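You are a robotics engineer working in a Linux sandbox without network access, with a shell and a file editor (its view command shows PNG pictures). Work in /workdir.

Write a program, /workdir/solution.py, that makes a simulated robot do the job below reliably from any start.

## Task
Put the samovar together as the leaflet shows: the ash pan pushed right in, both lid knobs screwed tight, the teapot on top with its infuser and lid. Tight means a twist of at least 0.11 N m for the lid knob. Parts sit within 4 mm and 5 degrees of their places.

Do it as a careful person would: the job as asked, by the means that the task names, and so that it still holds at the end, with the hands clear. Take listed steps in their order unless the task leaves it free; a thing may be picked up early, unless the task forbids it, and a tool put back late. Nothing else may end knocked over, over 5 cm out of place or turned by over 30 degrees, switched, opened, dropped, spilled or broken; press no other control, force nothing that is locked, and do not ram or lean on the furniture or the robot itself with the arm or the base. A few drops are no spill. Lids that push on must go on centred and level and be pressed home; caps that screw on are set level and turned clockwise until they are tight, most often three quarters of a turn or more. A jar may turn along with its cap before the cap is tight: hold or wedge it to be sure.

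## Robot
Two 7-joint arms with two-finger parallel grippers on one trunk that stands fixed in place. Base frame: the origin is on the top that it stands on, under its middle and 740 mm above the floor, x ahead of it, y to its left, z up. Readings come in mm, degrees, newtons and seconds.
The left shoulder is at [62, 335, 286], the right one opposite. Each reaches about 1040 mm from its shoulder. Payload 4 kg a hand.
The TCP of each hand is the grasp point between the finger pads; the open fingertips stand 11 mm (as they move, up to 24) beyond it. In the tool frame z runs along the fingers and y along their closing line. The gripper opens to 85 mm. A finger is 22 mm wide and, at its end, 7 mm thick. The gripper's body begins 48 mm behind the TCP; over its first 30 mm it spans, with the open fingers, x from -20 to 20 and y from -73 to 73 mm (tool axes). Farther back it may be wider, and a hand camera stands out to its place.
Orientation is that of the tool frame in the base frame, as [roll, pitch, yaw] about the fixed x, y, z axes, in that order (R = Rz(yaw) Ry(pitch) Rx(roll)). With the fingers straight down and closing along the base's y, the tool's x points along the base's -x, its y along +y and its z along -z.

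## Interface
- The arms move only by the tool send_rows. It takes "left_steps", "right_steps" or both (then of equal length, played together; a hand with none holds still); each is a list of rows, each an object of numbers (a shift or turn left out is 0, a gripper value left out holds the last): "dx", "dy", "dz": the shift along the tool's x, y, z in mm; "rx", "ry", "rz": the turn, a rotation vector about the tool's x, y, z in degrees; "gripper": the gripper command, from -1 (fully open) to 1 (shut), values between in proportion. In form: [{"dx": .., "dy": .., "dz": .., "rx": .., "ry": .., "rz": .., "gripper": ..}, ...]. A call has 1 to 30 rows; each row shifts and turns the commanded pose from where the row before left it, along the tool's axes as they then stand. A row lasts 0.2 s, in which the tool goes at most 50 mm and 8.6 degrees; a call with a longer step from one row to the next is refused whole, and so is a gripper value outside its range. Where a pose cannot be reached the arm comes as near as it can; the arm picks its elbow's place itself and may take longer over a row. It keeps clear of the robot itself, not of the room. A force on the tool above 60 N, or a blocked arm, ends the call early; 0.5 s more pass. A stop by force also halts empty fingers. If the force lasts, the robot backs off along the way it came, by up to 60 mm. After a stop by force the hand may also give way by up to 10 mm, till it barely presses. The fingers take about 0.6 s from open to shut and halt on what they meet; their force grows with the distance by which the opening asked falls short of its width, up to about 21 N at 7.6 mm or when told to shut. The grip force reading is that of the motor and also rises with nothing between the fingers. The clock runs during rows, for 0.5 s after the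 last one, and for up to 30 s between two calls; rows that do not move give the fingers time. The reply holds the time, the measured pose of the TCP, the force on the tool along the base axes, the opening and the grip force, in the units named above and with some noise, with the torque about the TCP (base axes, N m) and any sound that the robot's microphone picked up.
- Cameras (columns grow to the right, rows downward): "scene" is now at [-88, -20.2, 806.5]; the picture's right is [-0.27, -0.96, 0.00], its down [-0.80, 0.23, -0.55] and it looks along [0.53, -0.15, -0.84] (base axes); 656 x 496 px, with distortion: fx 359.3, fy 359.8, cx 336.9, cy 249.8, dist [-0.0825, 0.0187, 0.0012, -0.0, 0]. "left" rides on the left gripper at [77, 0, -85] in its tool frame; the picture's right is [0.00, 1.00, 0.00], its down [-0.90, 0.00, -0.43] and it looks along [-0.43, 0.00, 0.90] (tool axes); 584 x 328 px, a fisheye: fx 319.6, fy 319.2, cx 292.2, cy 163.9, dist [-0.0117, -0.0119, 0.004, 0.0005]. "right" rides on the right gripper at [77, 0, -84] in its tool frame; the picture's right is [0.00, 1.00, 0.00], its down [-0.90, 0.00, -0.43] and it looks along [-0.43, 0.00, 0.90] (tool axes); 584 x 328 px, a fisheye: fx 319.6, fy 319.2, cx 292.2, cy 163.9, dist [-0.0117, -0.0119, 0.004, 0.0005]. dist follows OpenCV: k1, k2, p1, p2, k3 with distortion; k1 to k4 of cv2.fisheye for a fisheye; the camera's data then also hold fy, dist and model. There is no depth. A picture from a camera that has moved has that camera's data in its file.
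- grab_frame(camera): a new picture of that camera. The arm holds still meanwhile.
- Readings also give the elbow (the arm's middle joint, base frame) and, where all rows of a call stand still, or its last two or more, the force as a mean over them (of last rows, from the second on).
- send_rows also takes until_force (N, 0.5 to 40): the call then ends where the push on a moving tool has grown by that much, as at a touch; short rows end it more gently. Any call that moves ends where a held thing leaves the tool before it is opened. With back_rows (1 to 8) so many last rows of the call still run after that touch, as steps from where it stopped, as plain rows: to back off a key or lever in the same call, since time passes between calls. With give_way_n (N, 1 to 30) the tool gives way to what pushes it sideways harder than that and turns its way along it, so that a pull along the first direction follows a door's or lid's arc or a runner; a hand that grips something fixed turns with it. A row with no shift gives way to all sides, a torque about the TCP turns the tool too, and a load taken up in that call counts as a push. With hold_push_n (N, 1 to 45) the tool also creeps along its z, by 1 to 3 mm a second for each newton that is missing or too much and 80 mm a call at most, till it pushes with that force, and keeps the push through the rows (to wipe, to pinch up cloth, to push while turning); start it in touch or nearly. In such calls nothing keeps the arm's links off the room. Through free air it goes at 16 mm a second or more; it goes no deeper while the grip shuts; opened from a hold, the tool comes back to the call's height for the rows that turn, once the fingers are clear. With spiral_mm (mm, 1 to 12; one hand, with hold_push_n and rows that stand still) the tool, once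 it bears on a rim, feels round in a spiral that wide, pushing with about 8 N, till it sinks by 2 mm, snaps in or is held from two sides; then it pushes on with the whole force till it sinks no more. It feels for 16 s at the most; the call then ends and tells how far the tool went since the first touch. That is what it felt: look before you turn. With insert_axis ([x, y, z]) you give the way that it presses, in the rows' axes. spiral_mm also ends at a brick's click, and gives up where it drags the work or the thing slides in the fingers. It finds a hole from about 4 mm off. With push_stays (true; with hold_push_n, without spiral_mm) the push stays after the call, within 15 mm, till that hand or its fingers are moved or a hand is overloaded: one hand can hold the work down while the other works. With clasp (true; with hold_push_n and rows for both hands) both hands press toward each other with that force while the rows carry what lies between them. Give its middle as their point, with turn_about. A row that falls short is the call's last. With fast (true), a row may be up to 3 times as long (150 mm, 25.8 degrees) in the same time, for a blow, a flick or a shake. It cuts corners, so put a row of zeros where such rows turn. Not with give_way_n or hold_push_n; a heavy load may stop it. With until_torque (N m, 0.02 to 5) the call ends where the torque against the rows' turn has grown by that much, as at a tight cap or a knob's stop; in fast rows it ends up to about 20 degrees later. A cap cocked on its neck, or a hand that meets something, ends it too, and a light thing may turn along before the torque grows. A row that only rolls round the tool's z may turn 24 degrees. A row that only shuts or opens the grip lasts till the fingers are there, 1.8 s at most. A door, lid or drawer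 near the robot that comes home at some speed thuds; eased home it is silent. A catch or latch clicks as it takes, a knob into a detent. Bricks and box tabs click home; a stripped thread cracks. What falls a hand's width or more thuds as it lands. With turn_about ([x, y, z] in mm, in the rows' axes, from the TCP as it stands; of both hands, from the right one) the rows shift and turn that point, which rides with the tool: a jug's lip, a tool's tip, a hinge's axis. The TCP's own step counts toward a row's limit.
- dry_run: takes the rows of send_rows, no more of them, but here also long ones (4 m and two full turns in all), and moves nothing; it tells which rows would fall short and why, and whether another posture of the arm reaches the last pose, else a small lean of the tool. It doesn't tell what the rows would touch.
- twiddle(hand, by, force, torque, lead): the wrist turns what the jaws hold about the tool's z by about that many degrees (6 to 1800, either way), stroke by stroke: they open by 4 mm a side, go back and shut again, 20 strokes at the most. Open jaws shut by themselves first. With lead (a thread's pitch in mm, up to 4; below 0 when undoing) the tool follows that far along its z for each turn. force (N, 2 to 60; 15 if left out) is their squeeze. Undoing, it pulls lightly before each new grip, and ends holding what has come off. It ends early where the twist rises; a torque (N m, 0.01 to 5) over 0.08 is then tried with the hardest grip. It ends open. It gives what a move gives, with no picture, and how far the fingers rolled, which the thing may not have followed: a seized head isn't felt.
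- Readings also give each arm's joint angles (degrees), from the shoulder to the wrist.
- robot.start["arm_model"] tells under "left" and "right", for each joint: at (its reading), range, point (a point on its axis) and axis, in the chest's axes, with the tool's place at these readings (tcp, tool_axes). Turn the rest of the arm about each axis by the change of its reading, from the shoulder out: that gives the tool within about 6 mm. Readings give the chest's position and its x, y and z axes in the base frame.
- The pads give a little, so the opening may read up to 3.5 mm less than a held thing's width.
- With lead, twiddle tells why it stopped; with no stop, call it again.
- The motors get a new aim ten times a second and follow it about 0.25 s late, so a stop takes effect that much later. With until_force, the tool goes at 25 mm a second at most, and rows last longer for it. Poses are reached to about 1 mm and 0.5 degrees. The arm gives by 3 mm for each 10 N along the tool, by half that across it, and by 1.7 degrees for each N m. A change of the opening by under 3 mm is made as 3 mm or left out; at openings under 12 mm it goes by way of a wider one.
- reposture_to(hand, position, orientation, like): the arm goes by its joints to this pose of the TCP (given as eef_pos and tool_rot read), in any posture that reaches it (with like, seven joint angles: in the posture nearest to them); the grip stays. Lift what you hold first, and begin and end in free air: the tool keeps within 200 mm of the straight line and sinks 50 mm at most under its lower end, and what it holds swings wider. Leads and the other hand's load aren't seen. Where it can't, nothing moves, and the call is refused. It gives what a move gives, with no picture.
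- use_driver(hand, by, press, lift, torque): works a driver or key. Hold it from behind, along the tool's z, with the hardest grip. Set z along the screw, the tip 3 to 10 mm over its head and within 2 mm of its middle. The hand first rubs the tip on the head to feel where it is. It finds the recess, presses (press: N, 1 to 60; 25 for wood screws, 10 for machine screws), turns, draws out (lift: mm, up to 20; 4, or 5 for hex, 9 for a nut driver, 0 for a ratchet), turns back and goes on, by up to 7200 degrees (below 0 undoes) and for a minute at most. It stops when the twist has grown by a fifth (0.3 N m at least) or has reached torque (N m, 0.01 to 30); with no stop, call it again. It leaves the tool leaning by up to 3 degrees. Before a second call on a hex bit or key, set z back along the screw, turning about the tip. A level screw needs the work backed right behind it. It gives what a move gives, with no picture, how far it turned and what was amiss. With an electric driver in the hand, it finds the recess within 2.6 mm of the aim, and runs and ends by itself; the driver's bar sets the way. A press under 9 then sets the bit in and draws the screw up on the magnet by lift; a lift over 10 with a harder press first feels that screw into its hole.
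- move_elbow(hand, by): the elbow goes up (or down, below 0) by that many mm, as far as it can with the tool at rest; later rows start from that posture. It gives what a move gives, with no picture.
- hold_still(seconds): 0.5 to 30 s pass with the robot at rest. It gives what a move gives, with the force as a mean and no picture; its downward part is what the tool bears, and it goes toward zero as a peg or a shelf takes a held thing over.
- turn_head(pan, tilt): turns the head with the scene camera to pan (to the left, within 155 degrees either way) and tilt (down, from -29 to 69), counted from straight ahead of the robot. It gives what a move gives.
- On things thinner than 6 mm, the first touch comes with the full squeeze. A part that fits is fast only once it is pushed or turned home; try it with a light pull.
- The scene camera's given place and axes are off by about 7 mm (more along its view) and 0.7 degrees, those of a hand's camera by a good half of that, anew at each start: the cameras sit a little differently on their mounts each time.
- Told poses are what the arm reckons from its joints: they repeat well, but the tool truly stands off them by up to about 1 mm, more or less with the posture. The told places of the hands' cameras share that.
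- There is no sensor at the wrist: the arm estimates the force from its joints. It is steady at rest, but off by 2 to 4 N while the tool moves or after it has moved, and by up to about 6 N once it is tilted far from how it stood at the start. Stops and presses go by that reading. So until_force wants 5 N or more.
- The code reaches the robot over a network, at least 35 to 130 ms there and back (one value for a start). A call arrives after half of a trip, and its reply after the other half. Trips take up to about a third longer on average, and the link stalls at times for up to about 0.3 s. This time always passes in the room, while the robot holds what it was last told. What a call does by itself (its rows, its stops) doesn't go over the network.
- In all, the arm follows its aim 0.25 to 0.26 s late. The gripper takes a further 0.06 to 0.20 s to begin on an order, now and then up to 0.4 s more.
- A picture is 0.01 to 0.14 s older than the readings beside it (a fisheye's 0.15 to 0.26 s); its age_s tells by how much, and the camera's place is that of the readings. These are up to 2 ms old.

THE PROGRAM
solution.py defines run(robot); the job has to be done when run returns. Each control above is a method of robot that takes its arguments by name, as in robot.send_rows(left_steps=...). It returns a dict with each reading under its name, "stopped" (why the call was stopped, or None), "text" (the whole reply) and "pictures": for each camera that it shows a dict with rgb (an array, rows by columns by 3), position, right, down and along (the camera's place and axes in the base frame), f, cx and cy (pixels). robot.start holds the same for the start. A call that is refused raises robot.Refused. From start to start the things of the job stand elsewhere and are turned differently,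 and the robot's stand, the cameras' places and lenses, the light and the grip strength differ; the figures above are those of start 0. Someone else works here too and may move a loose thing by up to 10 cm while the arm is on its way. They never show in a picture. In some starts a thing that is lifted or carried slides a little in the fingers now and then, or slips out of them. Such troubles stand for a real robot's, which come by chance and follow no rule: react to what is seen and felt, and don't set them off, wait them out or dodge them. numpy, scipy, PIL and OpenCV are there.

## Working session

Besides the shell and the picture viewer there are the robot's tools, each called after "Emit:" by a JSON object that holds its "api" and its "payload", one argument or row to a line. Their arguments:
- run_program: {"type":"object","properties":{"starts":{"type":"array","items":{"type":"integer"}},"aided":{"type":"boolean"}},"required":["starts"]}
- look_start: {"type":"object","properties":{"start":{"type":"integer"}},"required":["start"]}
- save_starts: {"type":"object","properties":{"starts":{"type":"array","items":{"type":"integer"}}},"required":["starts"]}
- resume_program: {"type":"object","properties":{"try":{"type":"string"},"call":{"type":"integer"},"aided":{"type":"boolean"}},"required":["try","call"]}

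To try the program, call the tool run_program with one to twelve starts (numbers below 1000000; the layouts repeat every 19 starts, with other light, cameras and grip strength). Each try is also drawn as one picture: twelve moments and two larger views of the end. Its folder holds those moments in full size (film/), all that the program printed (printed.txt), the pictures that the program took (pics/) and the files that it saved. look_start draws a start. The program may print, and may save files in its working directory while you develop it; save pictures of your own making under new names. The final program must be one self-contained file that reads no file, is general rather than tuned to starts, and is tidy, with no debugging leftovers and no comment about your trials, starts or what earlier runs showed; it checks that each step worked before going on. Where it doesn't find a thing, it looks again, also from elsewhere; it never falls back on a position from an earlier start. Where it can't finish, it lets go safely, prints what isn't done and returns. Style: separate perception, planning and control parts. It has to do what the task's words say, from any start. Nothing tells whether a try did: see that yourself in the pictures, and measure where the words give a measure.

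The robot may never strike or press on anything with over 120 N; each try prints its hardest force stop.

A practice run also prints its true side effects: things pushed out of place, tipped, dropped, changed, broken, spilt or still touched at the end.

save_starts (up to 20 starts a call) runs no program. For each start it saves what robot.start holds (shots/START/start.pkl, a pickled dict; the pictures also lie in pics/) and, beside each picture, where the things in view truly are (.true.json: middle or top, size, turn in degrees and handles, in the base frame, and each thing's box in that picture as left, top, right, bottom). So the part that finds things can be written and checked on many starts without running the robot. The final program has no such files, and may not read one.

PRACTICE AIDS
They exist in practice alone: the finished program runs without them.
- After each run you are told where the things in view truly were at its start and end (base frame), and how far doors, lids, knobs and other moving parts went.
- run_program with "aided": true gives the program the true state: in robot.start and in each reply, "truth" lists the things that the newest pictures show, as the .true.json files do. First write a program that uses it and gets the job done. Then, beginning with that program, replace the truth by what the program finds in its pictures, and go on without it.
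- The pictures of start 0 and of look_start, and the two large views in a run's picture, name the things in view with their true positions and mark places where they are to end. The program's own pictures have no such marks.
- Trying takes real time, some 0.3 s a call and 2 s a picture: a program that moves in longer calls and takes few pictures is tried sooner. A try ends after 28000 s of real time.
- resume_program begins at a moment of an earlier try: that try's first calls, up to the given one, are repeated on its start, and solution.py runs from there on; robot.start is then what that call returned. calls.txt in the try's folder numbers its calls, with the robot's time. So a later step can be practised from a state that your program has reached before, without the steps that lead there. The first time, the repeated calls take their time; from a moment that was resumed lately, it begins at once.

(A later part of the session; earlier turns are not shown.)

```bash
cd /workdir; cat src/f_watch.py; cat src/a_base.py
```

```text
from f_vision import *  # DEV

NAMES = ["boiler", "block"] + [seat.name for seat in SEATS]
HAND_MOUNT = np.array([2.5, 2.5, 4.5, 0.4, 0.4, 0.4])
HEAD_MOUNT = np.array([6, 6, 9, 0.8, 0.8, 0.8])


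class Watcher:
    """Keeps the world up to date from pictures."""

    def __init__(self):
        self.world = World()
        self.mounts, self.whites = {}, {}
        self.grain = {}  # for each thing, the size of a pixel where it was last measured
        self.lost, self.fallen, self.supposed = set(), set(), set()
        self.vacant = np.empty((0, 3))  # places where a thing was looked for in vain; only a close look may overrule that
        self.drawings = 0.0  # how many of the leaflet's drawings were made out
        self.spots = np.mgrid[-200:1200:35, -900:900:35, 12:13].reshape(3, -1).T.astype(float)
        self.searched = np.zeros(len(self.spots), bool)

    def picture(self, camera, data, bodies):
        """A picture with the robot masked out. Each body holds an arm's balls, its tool's pose and its opening."""
        picture = Picture(camera, data, self.mounts.get(camera, np.eye(4)))
        for hand, (balls, tool, opening) in bodies.items():
            picture.hide_balls(balls[:14] if hand == camera else balls)
            if hand == camera:
                picture.tool, picture.opening = tool, opening
                if hand not in self.mounts:
                    self.mounts[hand] = shift_to_pads([picture])
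                    picture.T = picture.told @ self.mounts[hand]
                picture.hide_fingers()
        if self.world.table is not None:
            picture.balance(self.world, self.whites.get(camera))
            self.whites[camera] = picture.white
        return picture

    def missing(self):
        return [name for name in NAMES[1:] if name not in self.world.things or name in self.lost]

    def note(self, picture, name, T):
        self.world.things[name] = T
        self.grain[name] = picture.pixel_size(self.world.middle(name))
        self.lost.discard(name)
        self.supposed.discard(name)

    def doubt(self, name):
        """Has the next close look make out anew which way up a thing lies."""
        self.grain[name] = max(self.grain[name], 1.0)

    def lose(self, name):
        self.lost.add(name)
        self.world.fitted.discard(name)
        self.fallen.add(kind_of(name))
        self.searched[:] = False

    def suppose_seated(self, name, T):
        """Has the next look at a part's seat tell whether it is there, at about that pose."""
        self.world.things[name] = T
        self.world.fitted.add(name)
        self.supposed.add(name)
        self.lost.discard(name)

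    def read_room(self, pictures):
        """Finds the table, the larger things, the leaflet and the wall."""
        world = self.world
        world.table = find_table([picture for picture in pictures if picture.camera == "scene"])
        for picture in pictures:
            picture.balance(world)
            wanted = [name for name in ("boiler", "lid") if name not in world.things]
            for name, T in discover(picture, world, wanted).items() if wanted else ():
                self.note(picture, name, T)
        self.drawings, world.things["leaflet"] = find_leaflet(pictures, world)
        world.things["wall"] = wall_behind(world.table, world.things["leaflet"])

    def sight_boiler(self, picture):
        """Finds the boiler anew, before anything is fitted to it."""
        found = discover(picture, World(table=self.world.table), ["boiler"])
        if found and picture.pixel_size(found["boiler"][:3, 3]) < 0.8 * self.grain.get("boiler", np.inf):
            self.note(picture, "boiler", found["boiler"])
        return bool(found)

    def calibrate_hand(self, pictures):
        """Finds how a hand's camera sits on its mount from several views of the boiler, and which way that faces."""
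        bare = World(table=self.world.table)
        mount = self.mounts[pictures[0].camera] @ shift_to_pads(pictures)
        for picture in pictures:
            picture.T = picture.told @ mount
            picture.hide_fingers()
        evidences = [Evidence(picture, bare) for picture in pictures]
        boiler = [Group(["boiler"], self.world.things["boiler"], (8, 8, 0, 0, 0, 5))]
        things = adjust(pictures, {"boiler": boiler[0].pivot}, boiler, (12, 6), HAND_MOUNT)
        T = best_facing(evidences, bare.changed(**things), things["boiler"])
        things = adjust(pictures, {"boiler": T}, boiler, (6, 4, 2), HAND_MOUNT)
        if np.median([judge(picture, things, "boiler").quality for picture in pictures]) < 0.45:
            raise Trouble("the views of the boiler don't agree")
        self.mounts[pictures[0].camera] = inverse(pictures[0].told) @ pictures[0].T
        self.note(pictures[-1], "boiler", things["boiler"])

    def calibrate_head(self, pictures):
        """Finds how the scene camera sits from the things that the hands have seen; forgets what only it has seen."""
        picture, world = pictures[-1], self.world
        found = discover(picture, World(table=world.table), ["boiler"])
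        if found:
            ways = [apply(T, (0, 0, 120)) - picture.eye for T in (found["boiler"], world.things["boiler"])]
            picture.T = pose(picture.eye, swing(*ways) @ picture.T[:3, :3])
        self.world = world = world.changed(**{name: None for name, grain in self.grain.items() if grain > 1.8})
        adjust([picture], world.things, [Group(list(set(NAMES) & set(world.things)), np.eye(4), np.zeros(6))], (6, 3, 2), HEAD_MOUNT)
        self.mounts["scene"] = inverse(picture.told) @ picture.T
        for each in pictures:
            each.T = each.told @ self.mounts["scene"]

    def review(self, picture):
        """Checks the loose things that a picture shows, and looks in it for those that are missing."""
        world, absent, sought = self.world, set(), self.missing()
        if Faces(picture, {"boiler": world.things["boiler"]}, "boiler").share > 0.6:
            things, verdict = self.fit_samovar(picture, world)
            if verdict.share > 0.4 and (verdict.quality < 0.25 or gap(things["boiler"], world.things["boiler"])[0] > 12):
                self.lose("boiler")
                raise Trouble("the samovar is not where it was")
        for name in set(NAMES[1:]) - {*world.fitted, *sought}:
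            finer = self.grain[name] / picture.pixel_size(world.middle(name))
            if Faces(picture, world.things, name).share > (0.35 if finer > 1.5 else 0.6):
                things = adjust([picture], world.things, [level_group(world, name, 3, 4)], (4, 2))
                verdict = judge(picture, things, name)
                if verdict.quality < 0.3:
                    absent.add(name)
                if name in absent or finer > 1.5 or (finer > 0.8 and not verdict.found):
                    sought.append(name)
                elif finer > 0.8:
                    self.note(picture, name, things[name])
        found = discover(picture, world.changed(**dict.fromkeys(sought)), sought, self.fallen) if sought else {}
        for name, T in found.items():
            middle = apply(T, SHAPES[kind_of(name)].centre)
            if picture.camera != "scene" or not (cdist([middle], self.vacant) < 20).any():
                alikes = [each for each in sought if kind_of(each) == kind_of(name)]
                name = min(alikes, key=lambda each: self.strangeness(each, middle, each in absent))
                self.note(picture, name, T)
                sought.remove(name)
        for name in absent.intersection(sought):
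            self.vacant = np.vstack([self.vacant, world.middle(name)])
            self.lose(name)
        spots, rays = self.spots, unit(self.spots - picture.eye)
        distance = np.linalg.norm(spots - picture.eye, axis=1)
        self.searched |= picture.shows(spots) & (distance < 520) & (cast_all(world.things, picture.eye, rays)[0] > distance - 40)

    def strangeness(self, name, middle, absent):
        """How unlikely it is that the thing seen there is the one of that name."""
        if name not in self.world.things:
            return 60.0
        distance = np.linalg.norm(middle - self.world.middle(name))
        return min(distance, 50.0) if absent or name in self.lost else distance

    def spot_to_search(self, name):
        """Where to look next for a thing; None when all of the table has been searched."""
        left = ~self.searched & (self.world.inside_table(self.spots) > 0)
        left &= self.world.changed(**{name: None}).room(self.spots[:, None], 0.0) > 5
        if not left.any():
            return None
        likely = self.world.middle(name if name in self.world.things else "boiler")
        spots = self.spots[left]
        worth = np.exp(-cdist(spots, spots, "sqeuclidean") / 130 ** 2) @ np.exp(-np.linalg.norm(spots - likely, axis=1) / 150)
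        return spots[worth.argmax()]

    def give_up_on(self, spot):
        self.searched |= np.linalg.norm(self.spots - spot, axis=1) < 80

    def measure(self, pictures, name):
        """Measures a part from close by."""
        world, kind = self.world, kind_of(name)
        if name in world.fitted:
            return self.inspect(pictures, SEAT_OF[name])
        T = world.things[name]
        steady = T[2, 2] > 0.999 and abs(T[2, 3]) < 1
        group = Group([name], pose(world.middle(name)), (3, 3, 0, 0, 0, 6) if steady else (3, 3, 1.5, 3, 3, 6))
        things = adjust(pictures, world.things, [group], (6, 3, 2))
        if steady and kind == "handle":  # it is so short that the least disagreement between pictures would turn it
            things = adjust(pictures[-1:], things, [group], (3, 2))
        verdicts = [judge(picture, things, name) for picture in pictures]
        if not any(verdict.found for verdict in verdicts) or any(v.share > 0.5 and v.quality < 0.3 for v in verdicts):
            self.lose(name)
            raise Trouble(f"the {kind} is not where it was")
        self.note(pictures[-1], name, things[name])

    def fit_samovar(self, picture, world, focus=None):
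        """The things of a world with its samovar laid on the picture, most closely about a point, and how well it lies."""
        names = list(world.samovar())
        groups = [Group(names, world.things["boiler"], (5, 5, 0, 0, 0, 3))]
        for loose in world.fitted & {"lid", "teapot"}:
            play = 0.0 if "ring" in names else 0.5
            knobs = [name for name in world.fitted if SEAT_OF[name].thread and SEAT_OF[name].on == loose]
            groups.append(Group([loose, *knobs], world.things[loose], (play, play, 0, 0, 0, 2)))
        things = adjust([picture], world.things, groups, (7, 3))
        if focus is not None:
            things = adjust([picture], things, [Group(names, pose(focus), (0.7, 0.7, 0, 0, 0, 0), 45.0)], (2,))
        return things, judge_together(picture, things, names)

    def follow_samovar(self, picture, focus):
        """Measures the boiler and all that is fitted to it, if the picture shows enough of them."""
        things, verdict = self.fit_samovar(picture, self.world, focus)
        in_view = verdict.share > 0.28
        if in_view and verdict.refuted:
            self.lose("boiler")
            raise Trouble("the samovar is not where it was")
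        if in_view or (verdict.edges > 0.5 and gap(things["boiler"], self.world.things["boiler"])[0] < 3):
            self.world.things.update(things)

    def follow_turn(self, picture, point):
        """Measures how the samovar has turned about the point at which it was gripped."""
        names = list(self.world.samovar())
        things = adjust([picture], self.world.things, [Group(names, pose(point), (0.7, 0.7, 0, 0, 0, 3))], (7, 3, 2))
        if judge_together(picture, things, names).quality > 0.35:
            self.world.things.update(things)

    def sight_samovar(self, picture):
        """Looks for the samovar near where it was, and tells whether it was found."""
        world, T = self.world, self.world.things["boiler"]
        evidence = Evidence(picture, world.changed(**dict.fromkeys(world.samovar())))
        for step, count in (10, 14), (3, 6), (1.5, 3):
            T = moved(T, evidence.slide_group(world.samovar(T), step, count)[1])
        T = self.fit_samovar(picture, world.changed(**world.samovar(T)))[0]["boiler"]
        things, verdict = self.fit_samovar(picture, world.changed(**world.samovar(best_facing([evidence], world, T))))
        if verdict.found:
            world.things.update(things)
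        return verdict.found

    def sight_on_samovar(self, pictures, name):
        """Looks for a part that has come to lie in the open boiler or on top of it."""
        world = self.world.changed(**{name: None})
        trials = [(0.0, T, Group([name], pose(apply(T, SHAPES[kind_of(name)].centre)), (3, 3, 3, 5, 5, 5)))
                  for picture in pictures for T in poses_on_samovar(picture, world, kind_of(name))]
        merit, T = best_fit(pictures, world.things, name, trials)
        self.last = merit, T  # DEV
        if merit > 0.5:
            self.note(pictures[-1], name, T)

    def in_fingers(self, picture, name, tool, held):
        """How the part in the fingers lies in the tool's frame, given that it may have sunk or swung between them."""
        pads, T = frame(apply(tool, 15 * Z), tool[:3, 1], -Z), tool @ held
        sunk, swung = (Group([name], pads, (4, 0, 0.4, 4 * (name in ("lid", "teapot")), 0, angle)) for angle in (0, 8))
        trials = [(0.1 * bool(drop), moved(T, drop * pads[:3, 0]), sunk) for drop in (0, 5, 10, 15, -5)]
        trials += [(0.15 + 0.05 * bool(drop or angle), pads @ shift(drop) @ turn(Z, angle) @ inverse(pads) @ T, swung)
                   for drop in (0, 6) for angle in (0, 12, -12, 25, -25)]
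        merit, seen = best_fit([picture], self.world.things, name, trials, 0.8)
        return inverse(tool) @ seen if merit > 0.35 else held

    def inspect(self, pictures, seat):
        """Measures a part at its seat, as level if that explains the pictures."""
        world, name = self.world, seat.name
        goal, pivot = world.goal(seat), pose(world.middle(name))
        T, level = upright(world.things[name], goal[2, 3]), Group([name], pivot, (2, 2, 0, 0, 0, 4))
        if name == "pan":
            starts = [goal @ shift(y=-out) for out in range(0, 60, 6)]
        elif REPEATS[kind_of(name)] < ROUND:
            starts = [T @ turn(Z, sign * yaw) for yaw in (4, 8, 13, 20) for sign in (1, -1)]
        else:
            starts = [goal]
        merit, T = best_fit(pictures, world.things, name, [(0.0, T, level)] + [(0.03, each, level) for each in starts], 0.85)
        anyhow = Group([name], pivot, (2, 2, 2, 4, 4, 4))
        askew = best_fit(pictures, world.things, name, [(0.15, each, anyhow) for each in (T, moved(goal, 5 * Z), world.things[name])], 0.85)
        merit, T = max((merit, T), askew, key=first)
        if merit < (seat.proof if name in self.supposed else 0.2):
            self.lose(name)
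            raise Trouble(f"the {name} is not at its seat")
        self.note(pictures[-1], name, T)
        if seat.thread and world.is_fast(seat):
            world.turn_lid_with(seat)
"""Assembles the samovar as its leaflet shows.

Lengths are in mm, angles in degrees and poses are 4 x 4 matrices in the base frame.
The file has five parts: geometry, models, perception, planning and control; the job comes last.
"""
import copy
import itertools
from collections import Counter
from dataclasses import astuple, dataclass, field, replace

import cv2
import numpy as np
from numpy.linalg import inv as inverse
from scipy import ndimage
from scipy.sparse.csgraph import dijkstra
from scipy.spatial.distance import cdist
from scipy.spatial.transform import Rotation

# ======================================================================================
# Geometry
# ======================================================================================

X, Y, Z = np.eye(3)
HANDS = ("left", "right")


class Trouble(Exception):
    """A step did not go as planned."""


def first(items):
    return items[0]


def unit(v):
    v = np.asarray(v, float)
    return v / (np.linalg.norm(v, axis=-1, keepdims=True) + 1e-12)


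def wrap(angle, period=360.0):
    return (angle + period / 2) % period - period / 2


def rotation(axis, angle):
    return Rotation.from_rotvec(unit(axis) * angle, degrees=True).as_matrix()


def rotvec(R):
    return Rotation.from_matrix(R).as_rotvec(degrees=True)


def pose(p=(0, 0, 0), R=None):
    T = np.eye(4)
    T[:3, 3] = p
    if R is not None:
        T[:3, :3] = R
    return T


def shift(x=0.0, y=0.0, z=0.0):
    return pose((x, y, z))


def turn(axis, angle):
    return pose(R=rotation(axis, angle))


def apply(T, points):
    return np.asarray(points, float) @ T[:3, :3].T + T[:3, 3]


def moved(T, v):
    """T shifted by v in the base frame."""
    return pose(T[:3, 3] + v, T[:3, :3])


def heading(v):
    return float(np.degrees(np.arctan2(v[1], v[0])))


def angle_between(a, b):
    return float(np.degrees(np.arccos(np.clip(unit(a) @ unit(b), -1, 1))))


def gap(A, B):
    """Distance and angle between two poses."""
    return np.linalg.norm(A[:3, 3] - B[:3, 3]), np.linalg.norm(rotvec(A[:3, :3].T @ B[:3, :3]))


def between(A, B, s):
    R = A[:3, :3] @ Rotation.from_rotvec(s * rotvec(A[:3, :3].T @ B[:3, :3]), degrees=True).as_matrix()
    return pose(A[:3, 3] + s * (B[:3, 3] - A[:3, 3]), R)


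def frame(p, z, x):
    """The pose at p with that z axis and its x axis as near to x as can be."""
    z = unit(z)
    x = unit(x - z * (z @ x))
    return pose(p, np.column_stack([x, np.cross(z, x), z]))


def swing(a, b):
    """The least rotation that takes direction a to direction b."""
    return rotation(np.cross(a, b), angle_between(a, b))


def upright(T, z):
    """T set straight and brought to that height."""
    return pose([*T[:2, 3], z], swing(T[:3, 2], Z) @ T[:3, :3])
```

```bash
cd /workdir; cat src/g_plan.py; cat src/h_control.py
```

```text
from d_body import *  # DEV

# ======================================================================================
# Planning
# ======================================================================================

HOVER = 75.0  # how far back from a grip the hand looks at the part
STANDOFF = 25.0  # how far ahead of its seat a part is held for the last look
LIFT = 70.0
EASY = 42.0, 52.0  # the risk up to which a transfer is good enough, and one of the pan
REGRIP = 15.0  # the risk of putting a part down and taking it anew
BULK = hand_balls(85.0)[hand_balls(85.0)[:, 3] > 20]  # the bulk of a hand
JOINT_WEIGHTS = np.array([1.0, 1.0, 0.8, 1.0, 0.7, 0.7, 0.5])


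@dataclass
class Stance:
    """A tool pose at which something is done, with the postures on the way there and away again."""
    T: np.ndarray
    path: np.ndarray
    cost: float
    brace: "Stance" = None  # of the other hand, if that has to hold the boiler meanwhile
    on_boiler: np.ndarray = None  # the tool in the boiler's frame, if it holds the boiler

    @property
    def q(self):
        return self.path[0]


@dataclass
class Transfer:
    name: str
    hand: str
    grip: Grip
    pick: Stance
    place: Stance
    seated: bool
    cost: float

    @property
    def risk(self):
        return self.cost - lean_cost(self.grip.lean)


def other(hand):
    return HANDS[1 - HANDS.index(hand)]


def cheapest(stances):
    """The hand that has the better stance."""
    return min((hand for hand in HANDS if stances[hand]), key=lambda hand: stances[hand].cost)


def way_in(seat, boiler):
    """The offsets from its final pose through which a part comes; without a seat it is put down from above."""
    if seat is None:
        return np.array([LIFT * Z, 0 * Z])
    back = -boiler[:3, :3] @ seat.way
    if back[2] > 0.5:
        return np.array([back * (seat.depth + STANDOFF), 0 * Z])
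    return np.array([back * (seat.depth + 10) + 60 * Z, back * (seat.depth + 10), 0 * Z])


def clearing_height(world, name):
    """How far a part has to be lifted to be clear of what it stands in."""
    heights = LIFT + np.arange(0, 70, 10)
    lifted = apply(world.things[name], SHAPES[kind_of(name)].skin) + heights[:, None, None] * Z
    return heights[np.argmax(world.changed(**{name: None}).room(lifted, 0.0) > 8)]


def grips_for(kind, seat):
    """The grips that may serve, the best first. A knob is screwed on from straight above."""
    return sorted((grip for grip in GRIPS[kind] if not (seat and kind == "knob" and grip.lean)), key=lambda g: g.cost)


def steps_along(offsets, step=12.0):
    return np.vstack([np.linspace(a, b, int(np.linalg.norm(b - a) / step) + 2) for a, b in zip(offsets, offsets[1:])])


def load_balls(kind, held):
    """Balls that stand for a part whose pose in the tool's frame is held."""
    return np.c_[apply(held, SHAPES[kind].skin), np.zeros(len(SHAPES[kind].skin))]


def yaws_for(kind, rest):
    return [0] if REPEATS[kind] == ROUND and rest[1] % 180 == 0 else range(0, 360, 30)


def swept_room(world, tools, balls, offsets=np.zeros((1, 3)), back=(0.0,)):
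    """For each tool pose, the least gap while it goes through the offsets and back along its own axis."""
    centres = np.einsum("nij,kj->nki", tools[:, :3, :3], balls[:, :3]) + tools[:, None, :3, 3]
    shifts = offsets[None] - np.array(back)[None, :, None] * tools[:, None, :3, 2]
    return world.room(centres[:, None] + shifts[:, :, None], balls[:, 3], 12.0).min(1)


class Planner:
    """Chooses grips, postures and ways, always for one arm with the other one parked."""

    def __init__(self, arms):
        self.arms, self.parks = arms, {}
        self.random = np.random.default_rng(0)

    def room(self, world, hand, q, balls=np.empty((0, 4)), beside=None):
        """For each posture, the least gap from the links and the tool's balls to the room and the robot."""
        arm = self.arms[hand]
        centres, radii = arm.link_balls(q, np.vstack([balls, BULK]))
        d = world.room(centres[:, 4:-len(BULK)], radii[4:-len(BULK)])
        coarse = np.r_[np.ones(len(arm.LINKS), bool), np.arange(len(balls)) % 6 == 0, np.ones(len(BULK), bool)]
        centres, radii = centres[:, coarse], radii[coarse]
        beside = np.atleast_2d(self.parks[other(hand)] if beside is None else beside)
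        fixed = np.vstack([self.arms[other(hand)].balls(each, 85.0) for each in beside])
        fixed = fixed[fixed[:, 3] > 10]
        apart = cdist(centres.reshape(-1, 3), fixed[:, :3]).reshape(len(centres), len(radii), -1)
        d = np.minimum(d, (apart - radii[:, None] - fixed[:, 3]).min((1, 2)) - 10)
        own = np.linalg.norm(centres[:, 15:, None] - centres[:, None, :8], axis=-1)
        return np.minimum(d, (own - radii[15:, None] - radii[:8]).min((1, 2)))

    def strain(self, hand, q, near):
        """What a posture costs for being near the joints' ends, twisted, or far from the one before."""
        twist = 0.06 * (np.abs(q[:, 2]) + np.abs(q[:, 4])) + 0.4 * np.maximum(0, np.abs(q[:, 2]) - 45)
        shunned = 40 * (cdist(q, self.arms[hand].shunned, "chebyshev") < 20).sum(1)
        return np.maximum(0, 22 - self.arms[hand].slack(q)) + twist + shunned + 0.08 * np.linalg.norm((q - near) * JOINT_WEIGHTS, axis=1)

    def stance(self, world, hand, tools, tracks, costs, near, balls, beside=None):
        """The best of these tool poses. From the posture found, the arm can follow that pose's track."""
        arm, rough = self.arms[hand], []
        for T, track, cost in zip(tools, tracks, costs):
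            q = arm.postures(track[0])
            if len(q) and arm.reaches(np.array(track)).all():
                rough.append((cost + self.strain(hand, q, near).min(), cost, T, track, q))
        best = None
        for bound, cost, T, track, q in sorted(rough, key=first):
            if best and best.cost < bound + 3:
                break
            path, good = [], np.ones(len(q), bool)
            for waypoint in track:
                q, done = arm.refine(q, waypoint, 7)
                good &= done & (arm.slack(q) > 5)
                path.append(q)
            if good.any():
                path = np.array(path)[:, good]
                room = self.room(world, hand, path.reshape(-1, 7), balls, beside).reshape(len(track), -1).min(0)
                total = np.mean([self.strain(hand, q, near) for q in path], 0) + 0.5 * (40 - room) + 1e3 * (room < 6)
                i = total.argmin()
                if total[i] < 1e3 and (best is None or cost + total[i] < best.cost):
                    best = Stance(T, path[:, i], cost + total[i])
        return best

    def grip_stance(self, world, hand, name, poses, grip, near, way=None):
        """How to take a part at one of these poses or, given its way in, how to bring it there and let go."""
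        tools = poses @ grip.T
        keep = (tools[:, 2, 2] < 0.05) & self.arms[hand].reaches(tools)
        without, there = world.changed(**{name: None}), world.changed(**{name: poses[0]})
        carried = steps_along(np.array([LIFT * Z, 0 * Z]) if way is None else way)
        room = np.full(len(tools), np.inf)
        for scene, opening, how in ((without, grip.width, {}), (there, grip.spread, {}),
                                    (there, grip.spread, dict(back=np.linspace(8, HOVER, 6))),
                                    (without, grip.width, dict(offsets=carried))):
            if not keep.any():
                return None
            room[keep] = np.minimum(room[keep], swept_room(scene, tools[keep], hand_balls(opening), **how))
            keep &= room > 1.0
        tools, backs = tools[keep], -HOVER * tools[keep, :3, 2]
        tracks = [[moved(T, offset) for offset in ([back, 0 * Z, LIFT * Z] if way is None else [*way, back])]
                  for T, back in zip(tools, backs)]
        costs = 3 * np.maximum(0, 4 - room[keep]) + 0.6 * np.maximum(0, np.degrees(np.arccos(-0.999 * tools[:, 2, 2])) - 45)
        return self.stance(without, hand, tools, tracks, costs, near, np.empty((0, 4)))

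    def rim_stance(self, world, hand, angles, course, near, beside=None):
        """How to take the boiler by its rim, at one of these angles, and go with it through a course of poses."""
        grips, back = [(turn(Z, angle) @ grip.T, grip.cost) for angle in angles for grip in RIM], shift(z=-HOVER)
        tracks = [[course[0] @ T @ back, *(course @ T), course[-1] @ T @ back] for T, _ in grips]
        stance = self.stance(world.changed(boiler=None), hand, [track[1] for track in tracks], tracks,
                             [cost for _, cost in grips], near, hand_balls(RIM[0].spread), beside)
        if stance:
            stance.on_boiler = inverse(course[0]) @ stance.T
        return stance

    def placing(self, world, hand, name, goal, seat, grip, near):
        """How to bring a part to its goal. The pan goes in so stiffly that the other hand has to hold the boiler."""
        boiler, helper = world.things["boiler"], other(hand)
        stance = self.grip_stance(world, hand, name, alike(kind_of(name), goal), grip, near, way_in(seat, boiler))
        if stance and seat and name == "pan":
            stance.brace = self.rim_stance(world.changed(pan=None), helper, [0], [boiler], self.parks[helper], stance.path)
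            if not stance.brace:
                return None
            stance.cost += stance.brace.cost / 2
        return stance

    def transfer(self, world, name, goal, seat, postures, picks, barred, grips=None):
        """The best way to carry a part to a goal in one grip.

        For each hand and grip, picks keeps how the part is taken, and barred whether the goal is out of reach.
        """
        kind, best = kind_of(name), None
        for grip, hand in itertools.product(grips or grips_for(kind, seat), HANDS):
            if best and best.cost < grip.cost + 12:
                break
            if (hand, grip) in barred:
                continue
            if (hand, grip) not in picks:
                picks[hand, grip] = self.grip_stance(world, hand, name, alike(kind, world.things[name]), grip, postures[hand])
            pick = picks[hand, grip]
            if not pick or (best and best.cost < grip.cost + pick.cost + 6):
                continue
            place = self.placing(world, hand, name, goal, seat, grip, pick.path[-1])
            if not place:
                barred.add((hand, grip))
                continue
            parked = np.abs(postures[other(hand)] - self.parks[other(hand)]).max() < 10
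            cost = grip.cost + pick.cost + place.cost + (0 if parked else 6)
            if best is None or cost < best.cost:
                best = Transfer(name, hand, grip, pick, place, seat is not None, cost)
        return best

    def free_spots(self, world, name, keep_off=()):
        """Clear places on the table to put a part down at, the handiest first."""
        grid = np.mgrid[100:800:25, -600:600:25, 0:1].reshape(3, -1).T.astype(float)
        radius = SHAPES[kind_of(name)].radius
        room = world.changed(**{name: None}).room(grid[:, None, None] + [[[0, 0, 200.0]]], 0.0, 200.0)[:, 0]
        for each, T in world.things.items():
            if each != name:
                room = np.minimum(room, cdist(grid[:, :2], apply(T, SHAPES[kind_of(each)].skin)[:, :2]).min(1))
        if len(keep_off):
            room = np.minimum(room, cdist(grid[:, :2], keep_off[:, :2]).min(1))
        room = np.minimum(room, world.inside_table(grid)) - radius
        reach = cdist(grid[:, :2], [arm.shoulder[:2] for arm in self.arms.values()])
        cost = (np.maximum(0, 110 - room) + 0.3 * np.maximum(0, 220 - world.inside_table(grid))
                + 0.3 * np.abs(reach - 480).min(1) + 0.3 * np.maximum(0, reach - 620).max(1)
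                + 0.08 * np.linalg.norm(grid - world.middle(name), axis=1) + 1e3 * ((room < 25) | (reach.min(1) < 220)))
        spots = []
        while cost.min() < 1e3 and len(spots) < 5:
            spots.append(grid[cost.argmin()])
            cost[np.linalg.norm(grid - spots[-1], axis=1) < 120] = np.inf
        return spots

    def seat_is_free(self, world, seat, limit=np.inf):
        """Whether a part can come to its seat in some grip, at no more than that cost."""
        kind, goal, way = kind_of(seat.name), world.goal(seat), way_in(seat, world.things["boiler"])
        loose = world.changed(**dict.fromkeys([seat.name, "boiler", *world.fitted]))
        if swept_room(loose, goal[None], load_balls(kind, np.eye(4)), steps_along(way))[0] < 5:
            return False
        for grip, hand in itertools.product(grips_for(kind, seat), HANDS):
            place = grip.cost + 12 < limit and self.placing(world, hand, seat.name, goal, seat, grip, self.parks[hand])
            if place and grip.cost + place.cost < limit:
                return True
        return False

    def shunt(self, world, seat, postures, limit):
        """How to slide the bare boiler towards a pose in which the seat is free: the hand, its stance and the course."""
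        boiler, others, skin = world.things["boiler"], world.changed(boiler=None), SHAPES["boiler"].skin
        shifts = [0 * X] + [r * rotation(Z, a) @ X for r in (40, 80) for a in range(0, 360, 45)]
        moves = itertools.product(shifts, (0, 25, -25, 50, -50, 75, -75, 100, -100, 130, -130))
        for v, angle in sorted(moves, key=lambda move: np.linalg.norm(move[0]) + 1.2 * abs(move[1]))[1:]:
            course = np.array([moved(boiler @ turn(Z, s * angle), s * v) for s in np.linspace(0, 1, 9)])
            points = np.array([apply(T, skin) for T in course])
            room = others.room(points, 0.0, table=False)
            if (room < min(room[0] - 1, 18)).any() or world.inside_table(course[-1, :3, 3]) < 130:
                continue
            if self.seat_is_free(world.changed(boiler=course[-1]), seat, limit):
                course = course[:min(9, 1 + 400 // max(abs(angle), 1))]
                stances = {hand: self.rim_stance(world, hand, range(0, 360, 45), course[[0, len(course) // 2, -1]], postures[hand])
                           for hand in HANDS}
                if any(stances.values()):
                    hand = cheapest(stances)
                    return hand, stances[hand], course
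        return None

    def put_downs(self, world, name, rest, postures, picks, keep_off=(), grips=None):
        """Yields ways to put a part down on a free place so that it rests as asked."""
        kind = kind_of(name)
        for spot in self.free_spots(world, name, keep_off):
            goals = [resting(kind, rest, *spot[:2], yaw) for yaw in yaws_for(kind, rest)]
            found = [self.transfer(world, name, goal, None, postures, picks, set(), grips) for goal in goals]
            yield from sorted(filter(None, found), key=lambda t: t.cost)

    def can_carry(self, world, name, hand, grip, start, goal):
        balls = np.vstack([hand_balls(grip.width), load_balls(kind_of(name), inverse(grip.T))])
        return self.route(world.changed(**{name: None}), hand, start, goal, balls, laden=True) is not None

    def has_routes(self, world, plan, start):
        """Whether the arm can get to a transfer's part, and on with it."""
        return (self.route(world, plan.hand, start, plan.pick.q, hand_balls(plan.grip.spread)) is not None and
                self.can_carry(world, plan.name, plan.hand, plan.grip, plan.pick.path[-1], plan.place.q))

    def series(self, world, seat, postures, rests, barred):
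        """The first of the safest series of transfers that ends on the seat, and the risk of that series.

        On its way the part may be put down to rest in the given ways, from the last of them to the first.
        """
        name, picks = seat.name, {}
        best, risk = self.transfer(world, name, world.goal(seat), seat, postures, picks, barred), np.inf
        if best and self.has_routes(world, best, postures[best.hand]):
            risk = best.risk
        for i, rest in enumerate(rests):
            plans = itertools.islice(self.put_downs(world, name, rest, postures, picks), 24)
            while risk > EASY[kind_of(name) == "pan"] + REGRIP * (i + 1) and (plan := next(plans, None)):
                if plan.risk + REGRIP < risk:
                    there = world.changed(**{name: plan.place.T @ inverse(plan.grip.T)})
                    total = max(plan.risk, self.series(there, seat, self.parks, rests[:min(i, 1)], barred)[1]) + REGRIP
                    if total < risk and self.has_routes(world, plan, postures[plan.hand]):
                        best, risk = plan, total
        return best if risk < np.inf else None, risk

    def next_transfer(self, world, seat, postures):
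        """Straight to the seat if that can be done well, else to a place on the table that brings the part closer."""
        if not self.seat_is_free(world, seat):
            return None
        kind, tilt = kind_of(seat.name), angle_between(world.things[seat.name][:3, 2], Z)
        rests = [rest for rest in RESTS[kind] if angle_between(resting(kind, rest)[:3, 2], Z) < tilt + 20]
        return self.series(world, seat, postures, rests, set())[0]

    def make_way(self, world, seat, postures):
        """How to put a loose part aside that hinders this one; None if there is no such part."""
        name, goal = seat.name, world.goal(seat)
        track = np.vstack([goal[:3, 3] + steps_along(way_in(seat, world.things["boiler"]) * 2), world.middle(name)])
        apart = {each: cdist([world.middle(each)], track).min() for each in world.things
                 if kind_of(each) in GRIPS and each not in (name, *world.fitted)}
        near = sorted((each for each in apart if apart[each] < 170), key=apart.get)
        for group in [[each] for each in near] + [near] * (len(near) > 1):
            if self.next_transfer(world.changed(**dict.fromkeys(group)), seat, postures):
                for each, rest in ((each, rest) for each in group for rest in RESTS[kind_of(each)]):
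                    for plan in self.put_downs(world, each, rest, postures, {}, track):
                        return plan
        return None

    def pluck(self, world, seat, postures):
        """How to bring a part that no proper grip gets at to a free place, held anyhow."""
        name, kind, picks = seat.name, kind_of(seat.name), {}
        T, grips = world.things[name], rough_grips(kind, world.things[name])
        if name not in world.fitted or self.seat_is_free(world, seat):
            for rest in RESTS[kind]:
                for plan in itertools.islice(self.put_downs(world, name, rest, postures, picks, T[None, :3, 3], grips), 5):
                    if self.has_routes(world, plan, postures[plan.hand]):
                        return plan
        return None

    def set_down(self, world, name, hand, grip, start):
        """How to put the part in the hand down on a free place, upright if that is easily done."""
        kind, spots, best = kind_of(name), self.free_spots(world, name), None
        for rest, spot in itertools.product(RESTS[kind], spots):
            goals = [alike(kind, resting(kind, rest, *spot[:2], yaw)) for yaw in yaws_for(kind, rest)]
            found = [self.grip_stance(world, hand, name, poses, grip, start, way_in(None, None)) for poses in goals]
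            stance = min(filter(None, [best, *found]), key=lambda each: each.cost, default=None)
            if stance is not best and self.can_carry(world, name, hand, grip, start, stance.q):
                best = stance
            if best and best.cost < 35:
                break
        return best

    def view(self, world, hand, point, distance, near, closer=0.0):
        """A stance from which the hand's camera sees a point, and from which the hand can come that much closer."""
        aims = [(0, 0)] + list(itertools.product(range(0, 360, 45), (20, 40)))
        tools, costs = [], []
        for yaw, lean in aims:
            T = pose(point, rotation(Z, yaw)) @ turn(Y, 180 + lean) @ shift(z=-distance)
            if world.room(np.linspace(T[:3, 3], point - 55 * T[:3, 2], 16)[None], 0.0)[0] > 5:
                tools += [T @ turn(Z, roll) for roll in range(0, 360, 45)]
                costs += [lean] * 8
        tracks = [[T, T @ shift(z=closer)] for T in tools]
        return self.stance(world, hand, tools, tracks, costs, near, hand_balls(85.0))

    def route(self, world, hand, start, goal, balls, beside=None, laden=False):
        """Postures to go through from start to goal, or None. A load is kept away from the table's edge."""
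        arm, ends, halfway = self.arms[hand], np.array([start, goal]), (start + goal) / 2
        at_ends, places = self.room(world, hand, ends, balls, beside), arm.tool_places(ends)
        inland = min(world.inside_table(places).min(), 200) if laden else -np.inf

        def clear(q):
            allowed = np.minimum((at_ends - 2 + 0.7 * cdist(q, ends, "chebyshev")).min(1), margin)
            return (self.room(world, hand, q, balls, beside) >= allowed) & (world.inside_table(arm.tool_places(q)) > inland - stray)

        bases = [(start, places[0]), (goal, places[1]), (halfway, places.mean(0) - 60 * Z)]
        raised = [arm.refine(q, pose(place + height * Z, arm.tool_pose(q)[:3, :3]), 12) for q, place in bases for height in (60, 130, 220)]
        anchors = np.vstack([ends, *(q[done] for q, done in raised), self.parks.get(hand, start)])
        for margin, stray, count, spread in ((28, 15, 60, 15), (22, 30, 200, 30), (12, np.inf, 300, 50)):
            a, b = anchors[self.random.integers(len(anchors), size=(2, count))]
            more = np.vstack([anchors[2:], a + (b - a) * self.random.random((count, 1)) + self.random.normal(0, spread, (count, 7))])
            more = more[(arm.slack(more) > 8) & (arm.forward(more)[2][:, 2, 2] < 0)]
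            nodes = np.vstack([ends, more[clear(more)] if len(more) else more])
            climbs = 0.2 * laden * np.maximum(0, arm.tool_places(nodes)[:, 2] - places[:, 2].max())
            lengths, checked = cdist(nodes * JOINT_WEIGHTS, nodes * JOINT_WEIGHTS) + 12 + climbs + climbs[:, None], set()
            for _ in range(150):
                before = dijkstra(lengths, indices=1, return_predecessors=True)[1]
                path = [0]
                while path[-1] >= 0 and path[-1] != 1:
                    path.append(before[path[-1]])
                if path[-1] < 0:
                    break
                for i, j in set(zip(path, path[1:])) - checked:
                    if not clear(np.linspace(nodes[i], nodes[j], int(lengths[i, j] / 2))).all():
                        lengths[i, j] = lengths[j, i] = 0
                        break
                    checked.add((i, j))
                else:
                    return nodes[path[1:]]
        return None

    def choose_parks(self, world, postures):
        """For each arm, a posture with the hand high, close to the shoulder and away from the samovar."""
        self.parks = dict(postures)
        for hand, arm in self.arms.items():
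            q = np.array([(q1, 14, 0, 66, 0, 100, np.clip(postures[hand][6], -90, 90)) for q1 in range(-120, 121, 10)], float)
            tool = arm.tool_places(q)
            away = np.minimum(np.linalg.norm((tool - world.middle("boiler"))[:, :2], axis=1), 480)
            room = world.room(arm.link_balls(q)[0][:, 4:], 120.0)
            self.parks[hand] = q[np.argmax(away + np.minimum(np.abs(tool[:, 1]), 450) + 0.2 * tool[:, 0] + 10 * room)]
from g_plan import *  # DEV
from f_watch import *  # DEV

# ======================================================================================
# Control
# ======================================================================================


class Rig:
    """The robot's controls, with poses as matrices."""

    def __init__(self, robot):
        self.robot, self.reading = robot, robot.start
        chest = pose(self.reading["chest position"], np.array(self.reading["chest axes"]).T)
        self.arms = {hand: Arm(self.reading["arm_model"][hand], chest) for hand in HANDS}
        self.aims = {hand: self.tool(hand) for hand in HANDS}  # the commanded poses, from which rows go on

    def call(self, control, **arguments):
        """Runs a control and returns why it stopped early, if it did."""
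        try:
            self.reading = getattr(self.robot, control)(**arguments)
        except self.robot.Refused as refusal:
            raise Trouble(f"{control} was refused: {refusal}") from refusal
        return self.reading["stopped"]

    def move(self, hand, aim, control, arguments):
        stopped = self.call(control, **arguments)
        distance, angle = gap(aim, self.tool(hand))
        if not stopped and ("out of reach" in self.reading["text"] or control == "reposture_to" and (distance > 6 or angle > 4)):
            stopped = "the arm fell short"
            self.arms[hand].shun(self.posture(hand))
        self.aims[hand] = self.tool(hand) if stopped else aim
        return stopped

    def posture(self, hand):
        return np.array(self.reading[f"{hand}_joint angles"], float)

    def postures(self):
        return {hand: self.posture(hand) for hand in HANDS}

    def tool(self, hand):
        R = Rotation.from_euler("xyz", self.reading[f"{hand}_tool_rot"], degrees=True).as_matrix()
        return pose(self.reading[f"{hand}_eef_pos"], R)

    def opening(self, hand):
        return self.reading[f"{hand}_opening"]

    def force(self, hand):
        return np.array(self.reading[f"{hand}_contact_force"], float)

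    def bodies(self):
        return {hand: (arm.balls(self.posture(hand), self.opening(hand)), self.tool(hand), self.opening(hand))
                for hand, arm in self.arms.items()}

    def open_to(self, hand, opening):
        self.call("send_rows", **{f"{hand}_steps": [{"gripper": float(np.clip(1 - opening / 42.5, -1, 1))}]})

    def line(self, hand, target, step=25.0, **options):
        """Moves the tool straight to a pose, by about that many mm a row."""
        start = self.aims[hand]
        distance, angle = gap(start, target)
        count = int(np.clip(np.ceil(max(distance / step, angle / 5)), 1, 30))
        poses = [between(start, target, i / count) for i in range(count + 1)]
        moves = [inverse(a) @ b for a, b in zip(poses, poses[1:])]
        rows = [dict(zip(("dx", "dy", "dz", "rx", "ry", "rz"), map(float, [*m[:3, 3], *rotvec(m[:3, :3])]))) for m in moves]
        return self.move(hand, target, "send_rows", {f"{hand}_steps": rows, **options})

    def feel(self, hand, target, step=5.0, force=8.0, near=0.0):
        """Moves towards a pose till the tool bears on something. Unless that is near the pose, it tries once more."""
        last = None
        for _ in range(4):
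            stopped, here = self.line(hand, target, step, until_force=force), self.tool(hand)
            if not stopped or gap(here, target)[0] < near or (last is not None and gap(last, here)[0] < 1.5):
                break
            last = here
        return stopped

    def roll_to(self, hand, angle):
        """Turns the last joint alone to that angle."""
        return self.swing_to(hand, np.append(self.posture(hand)[:6], angle))

    def swing_to(self, hand, q):
        """Goes to a posture by the joints."""
        T = self.arms[hand].tool_pose(q)
        angles = Rotation.from_matrix(T[:3, :3]).as_euler("xyz", degrees=True)
        return self.move(hand, T, "reposture_to", dict(hand=hand, position=T[:3, 3].tolist(), orientation=angles.tolist(), like=q.tolist()))

    def twiddle(self, hand, **options):
        stopped = self.call("twiddle", hand=hand, **options)
        self.aims[hand] = self.tool(hand)
        return stopped

    def frame(self, camera):
        return self.robot.grab_frame(camera=camera)["pictures"][camera]
```

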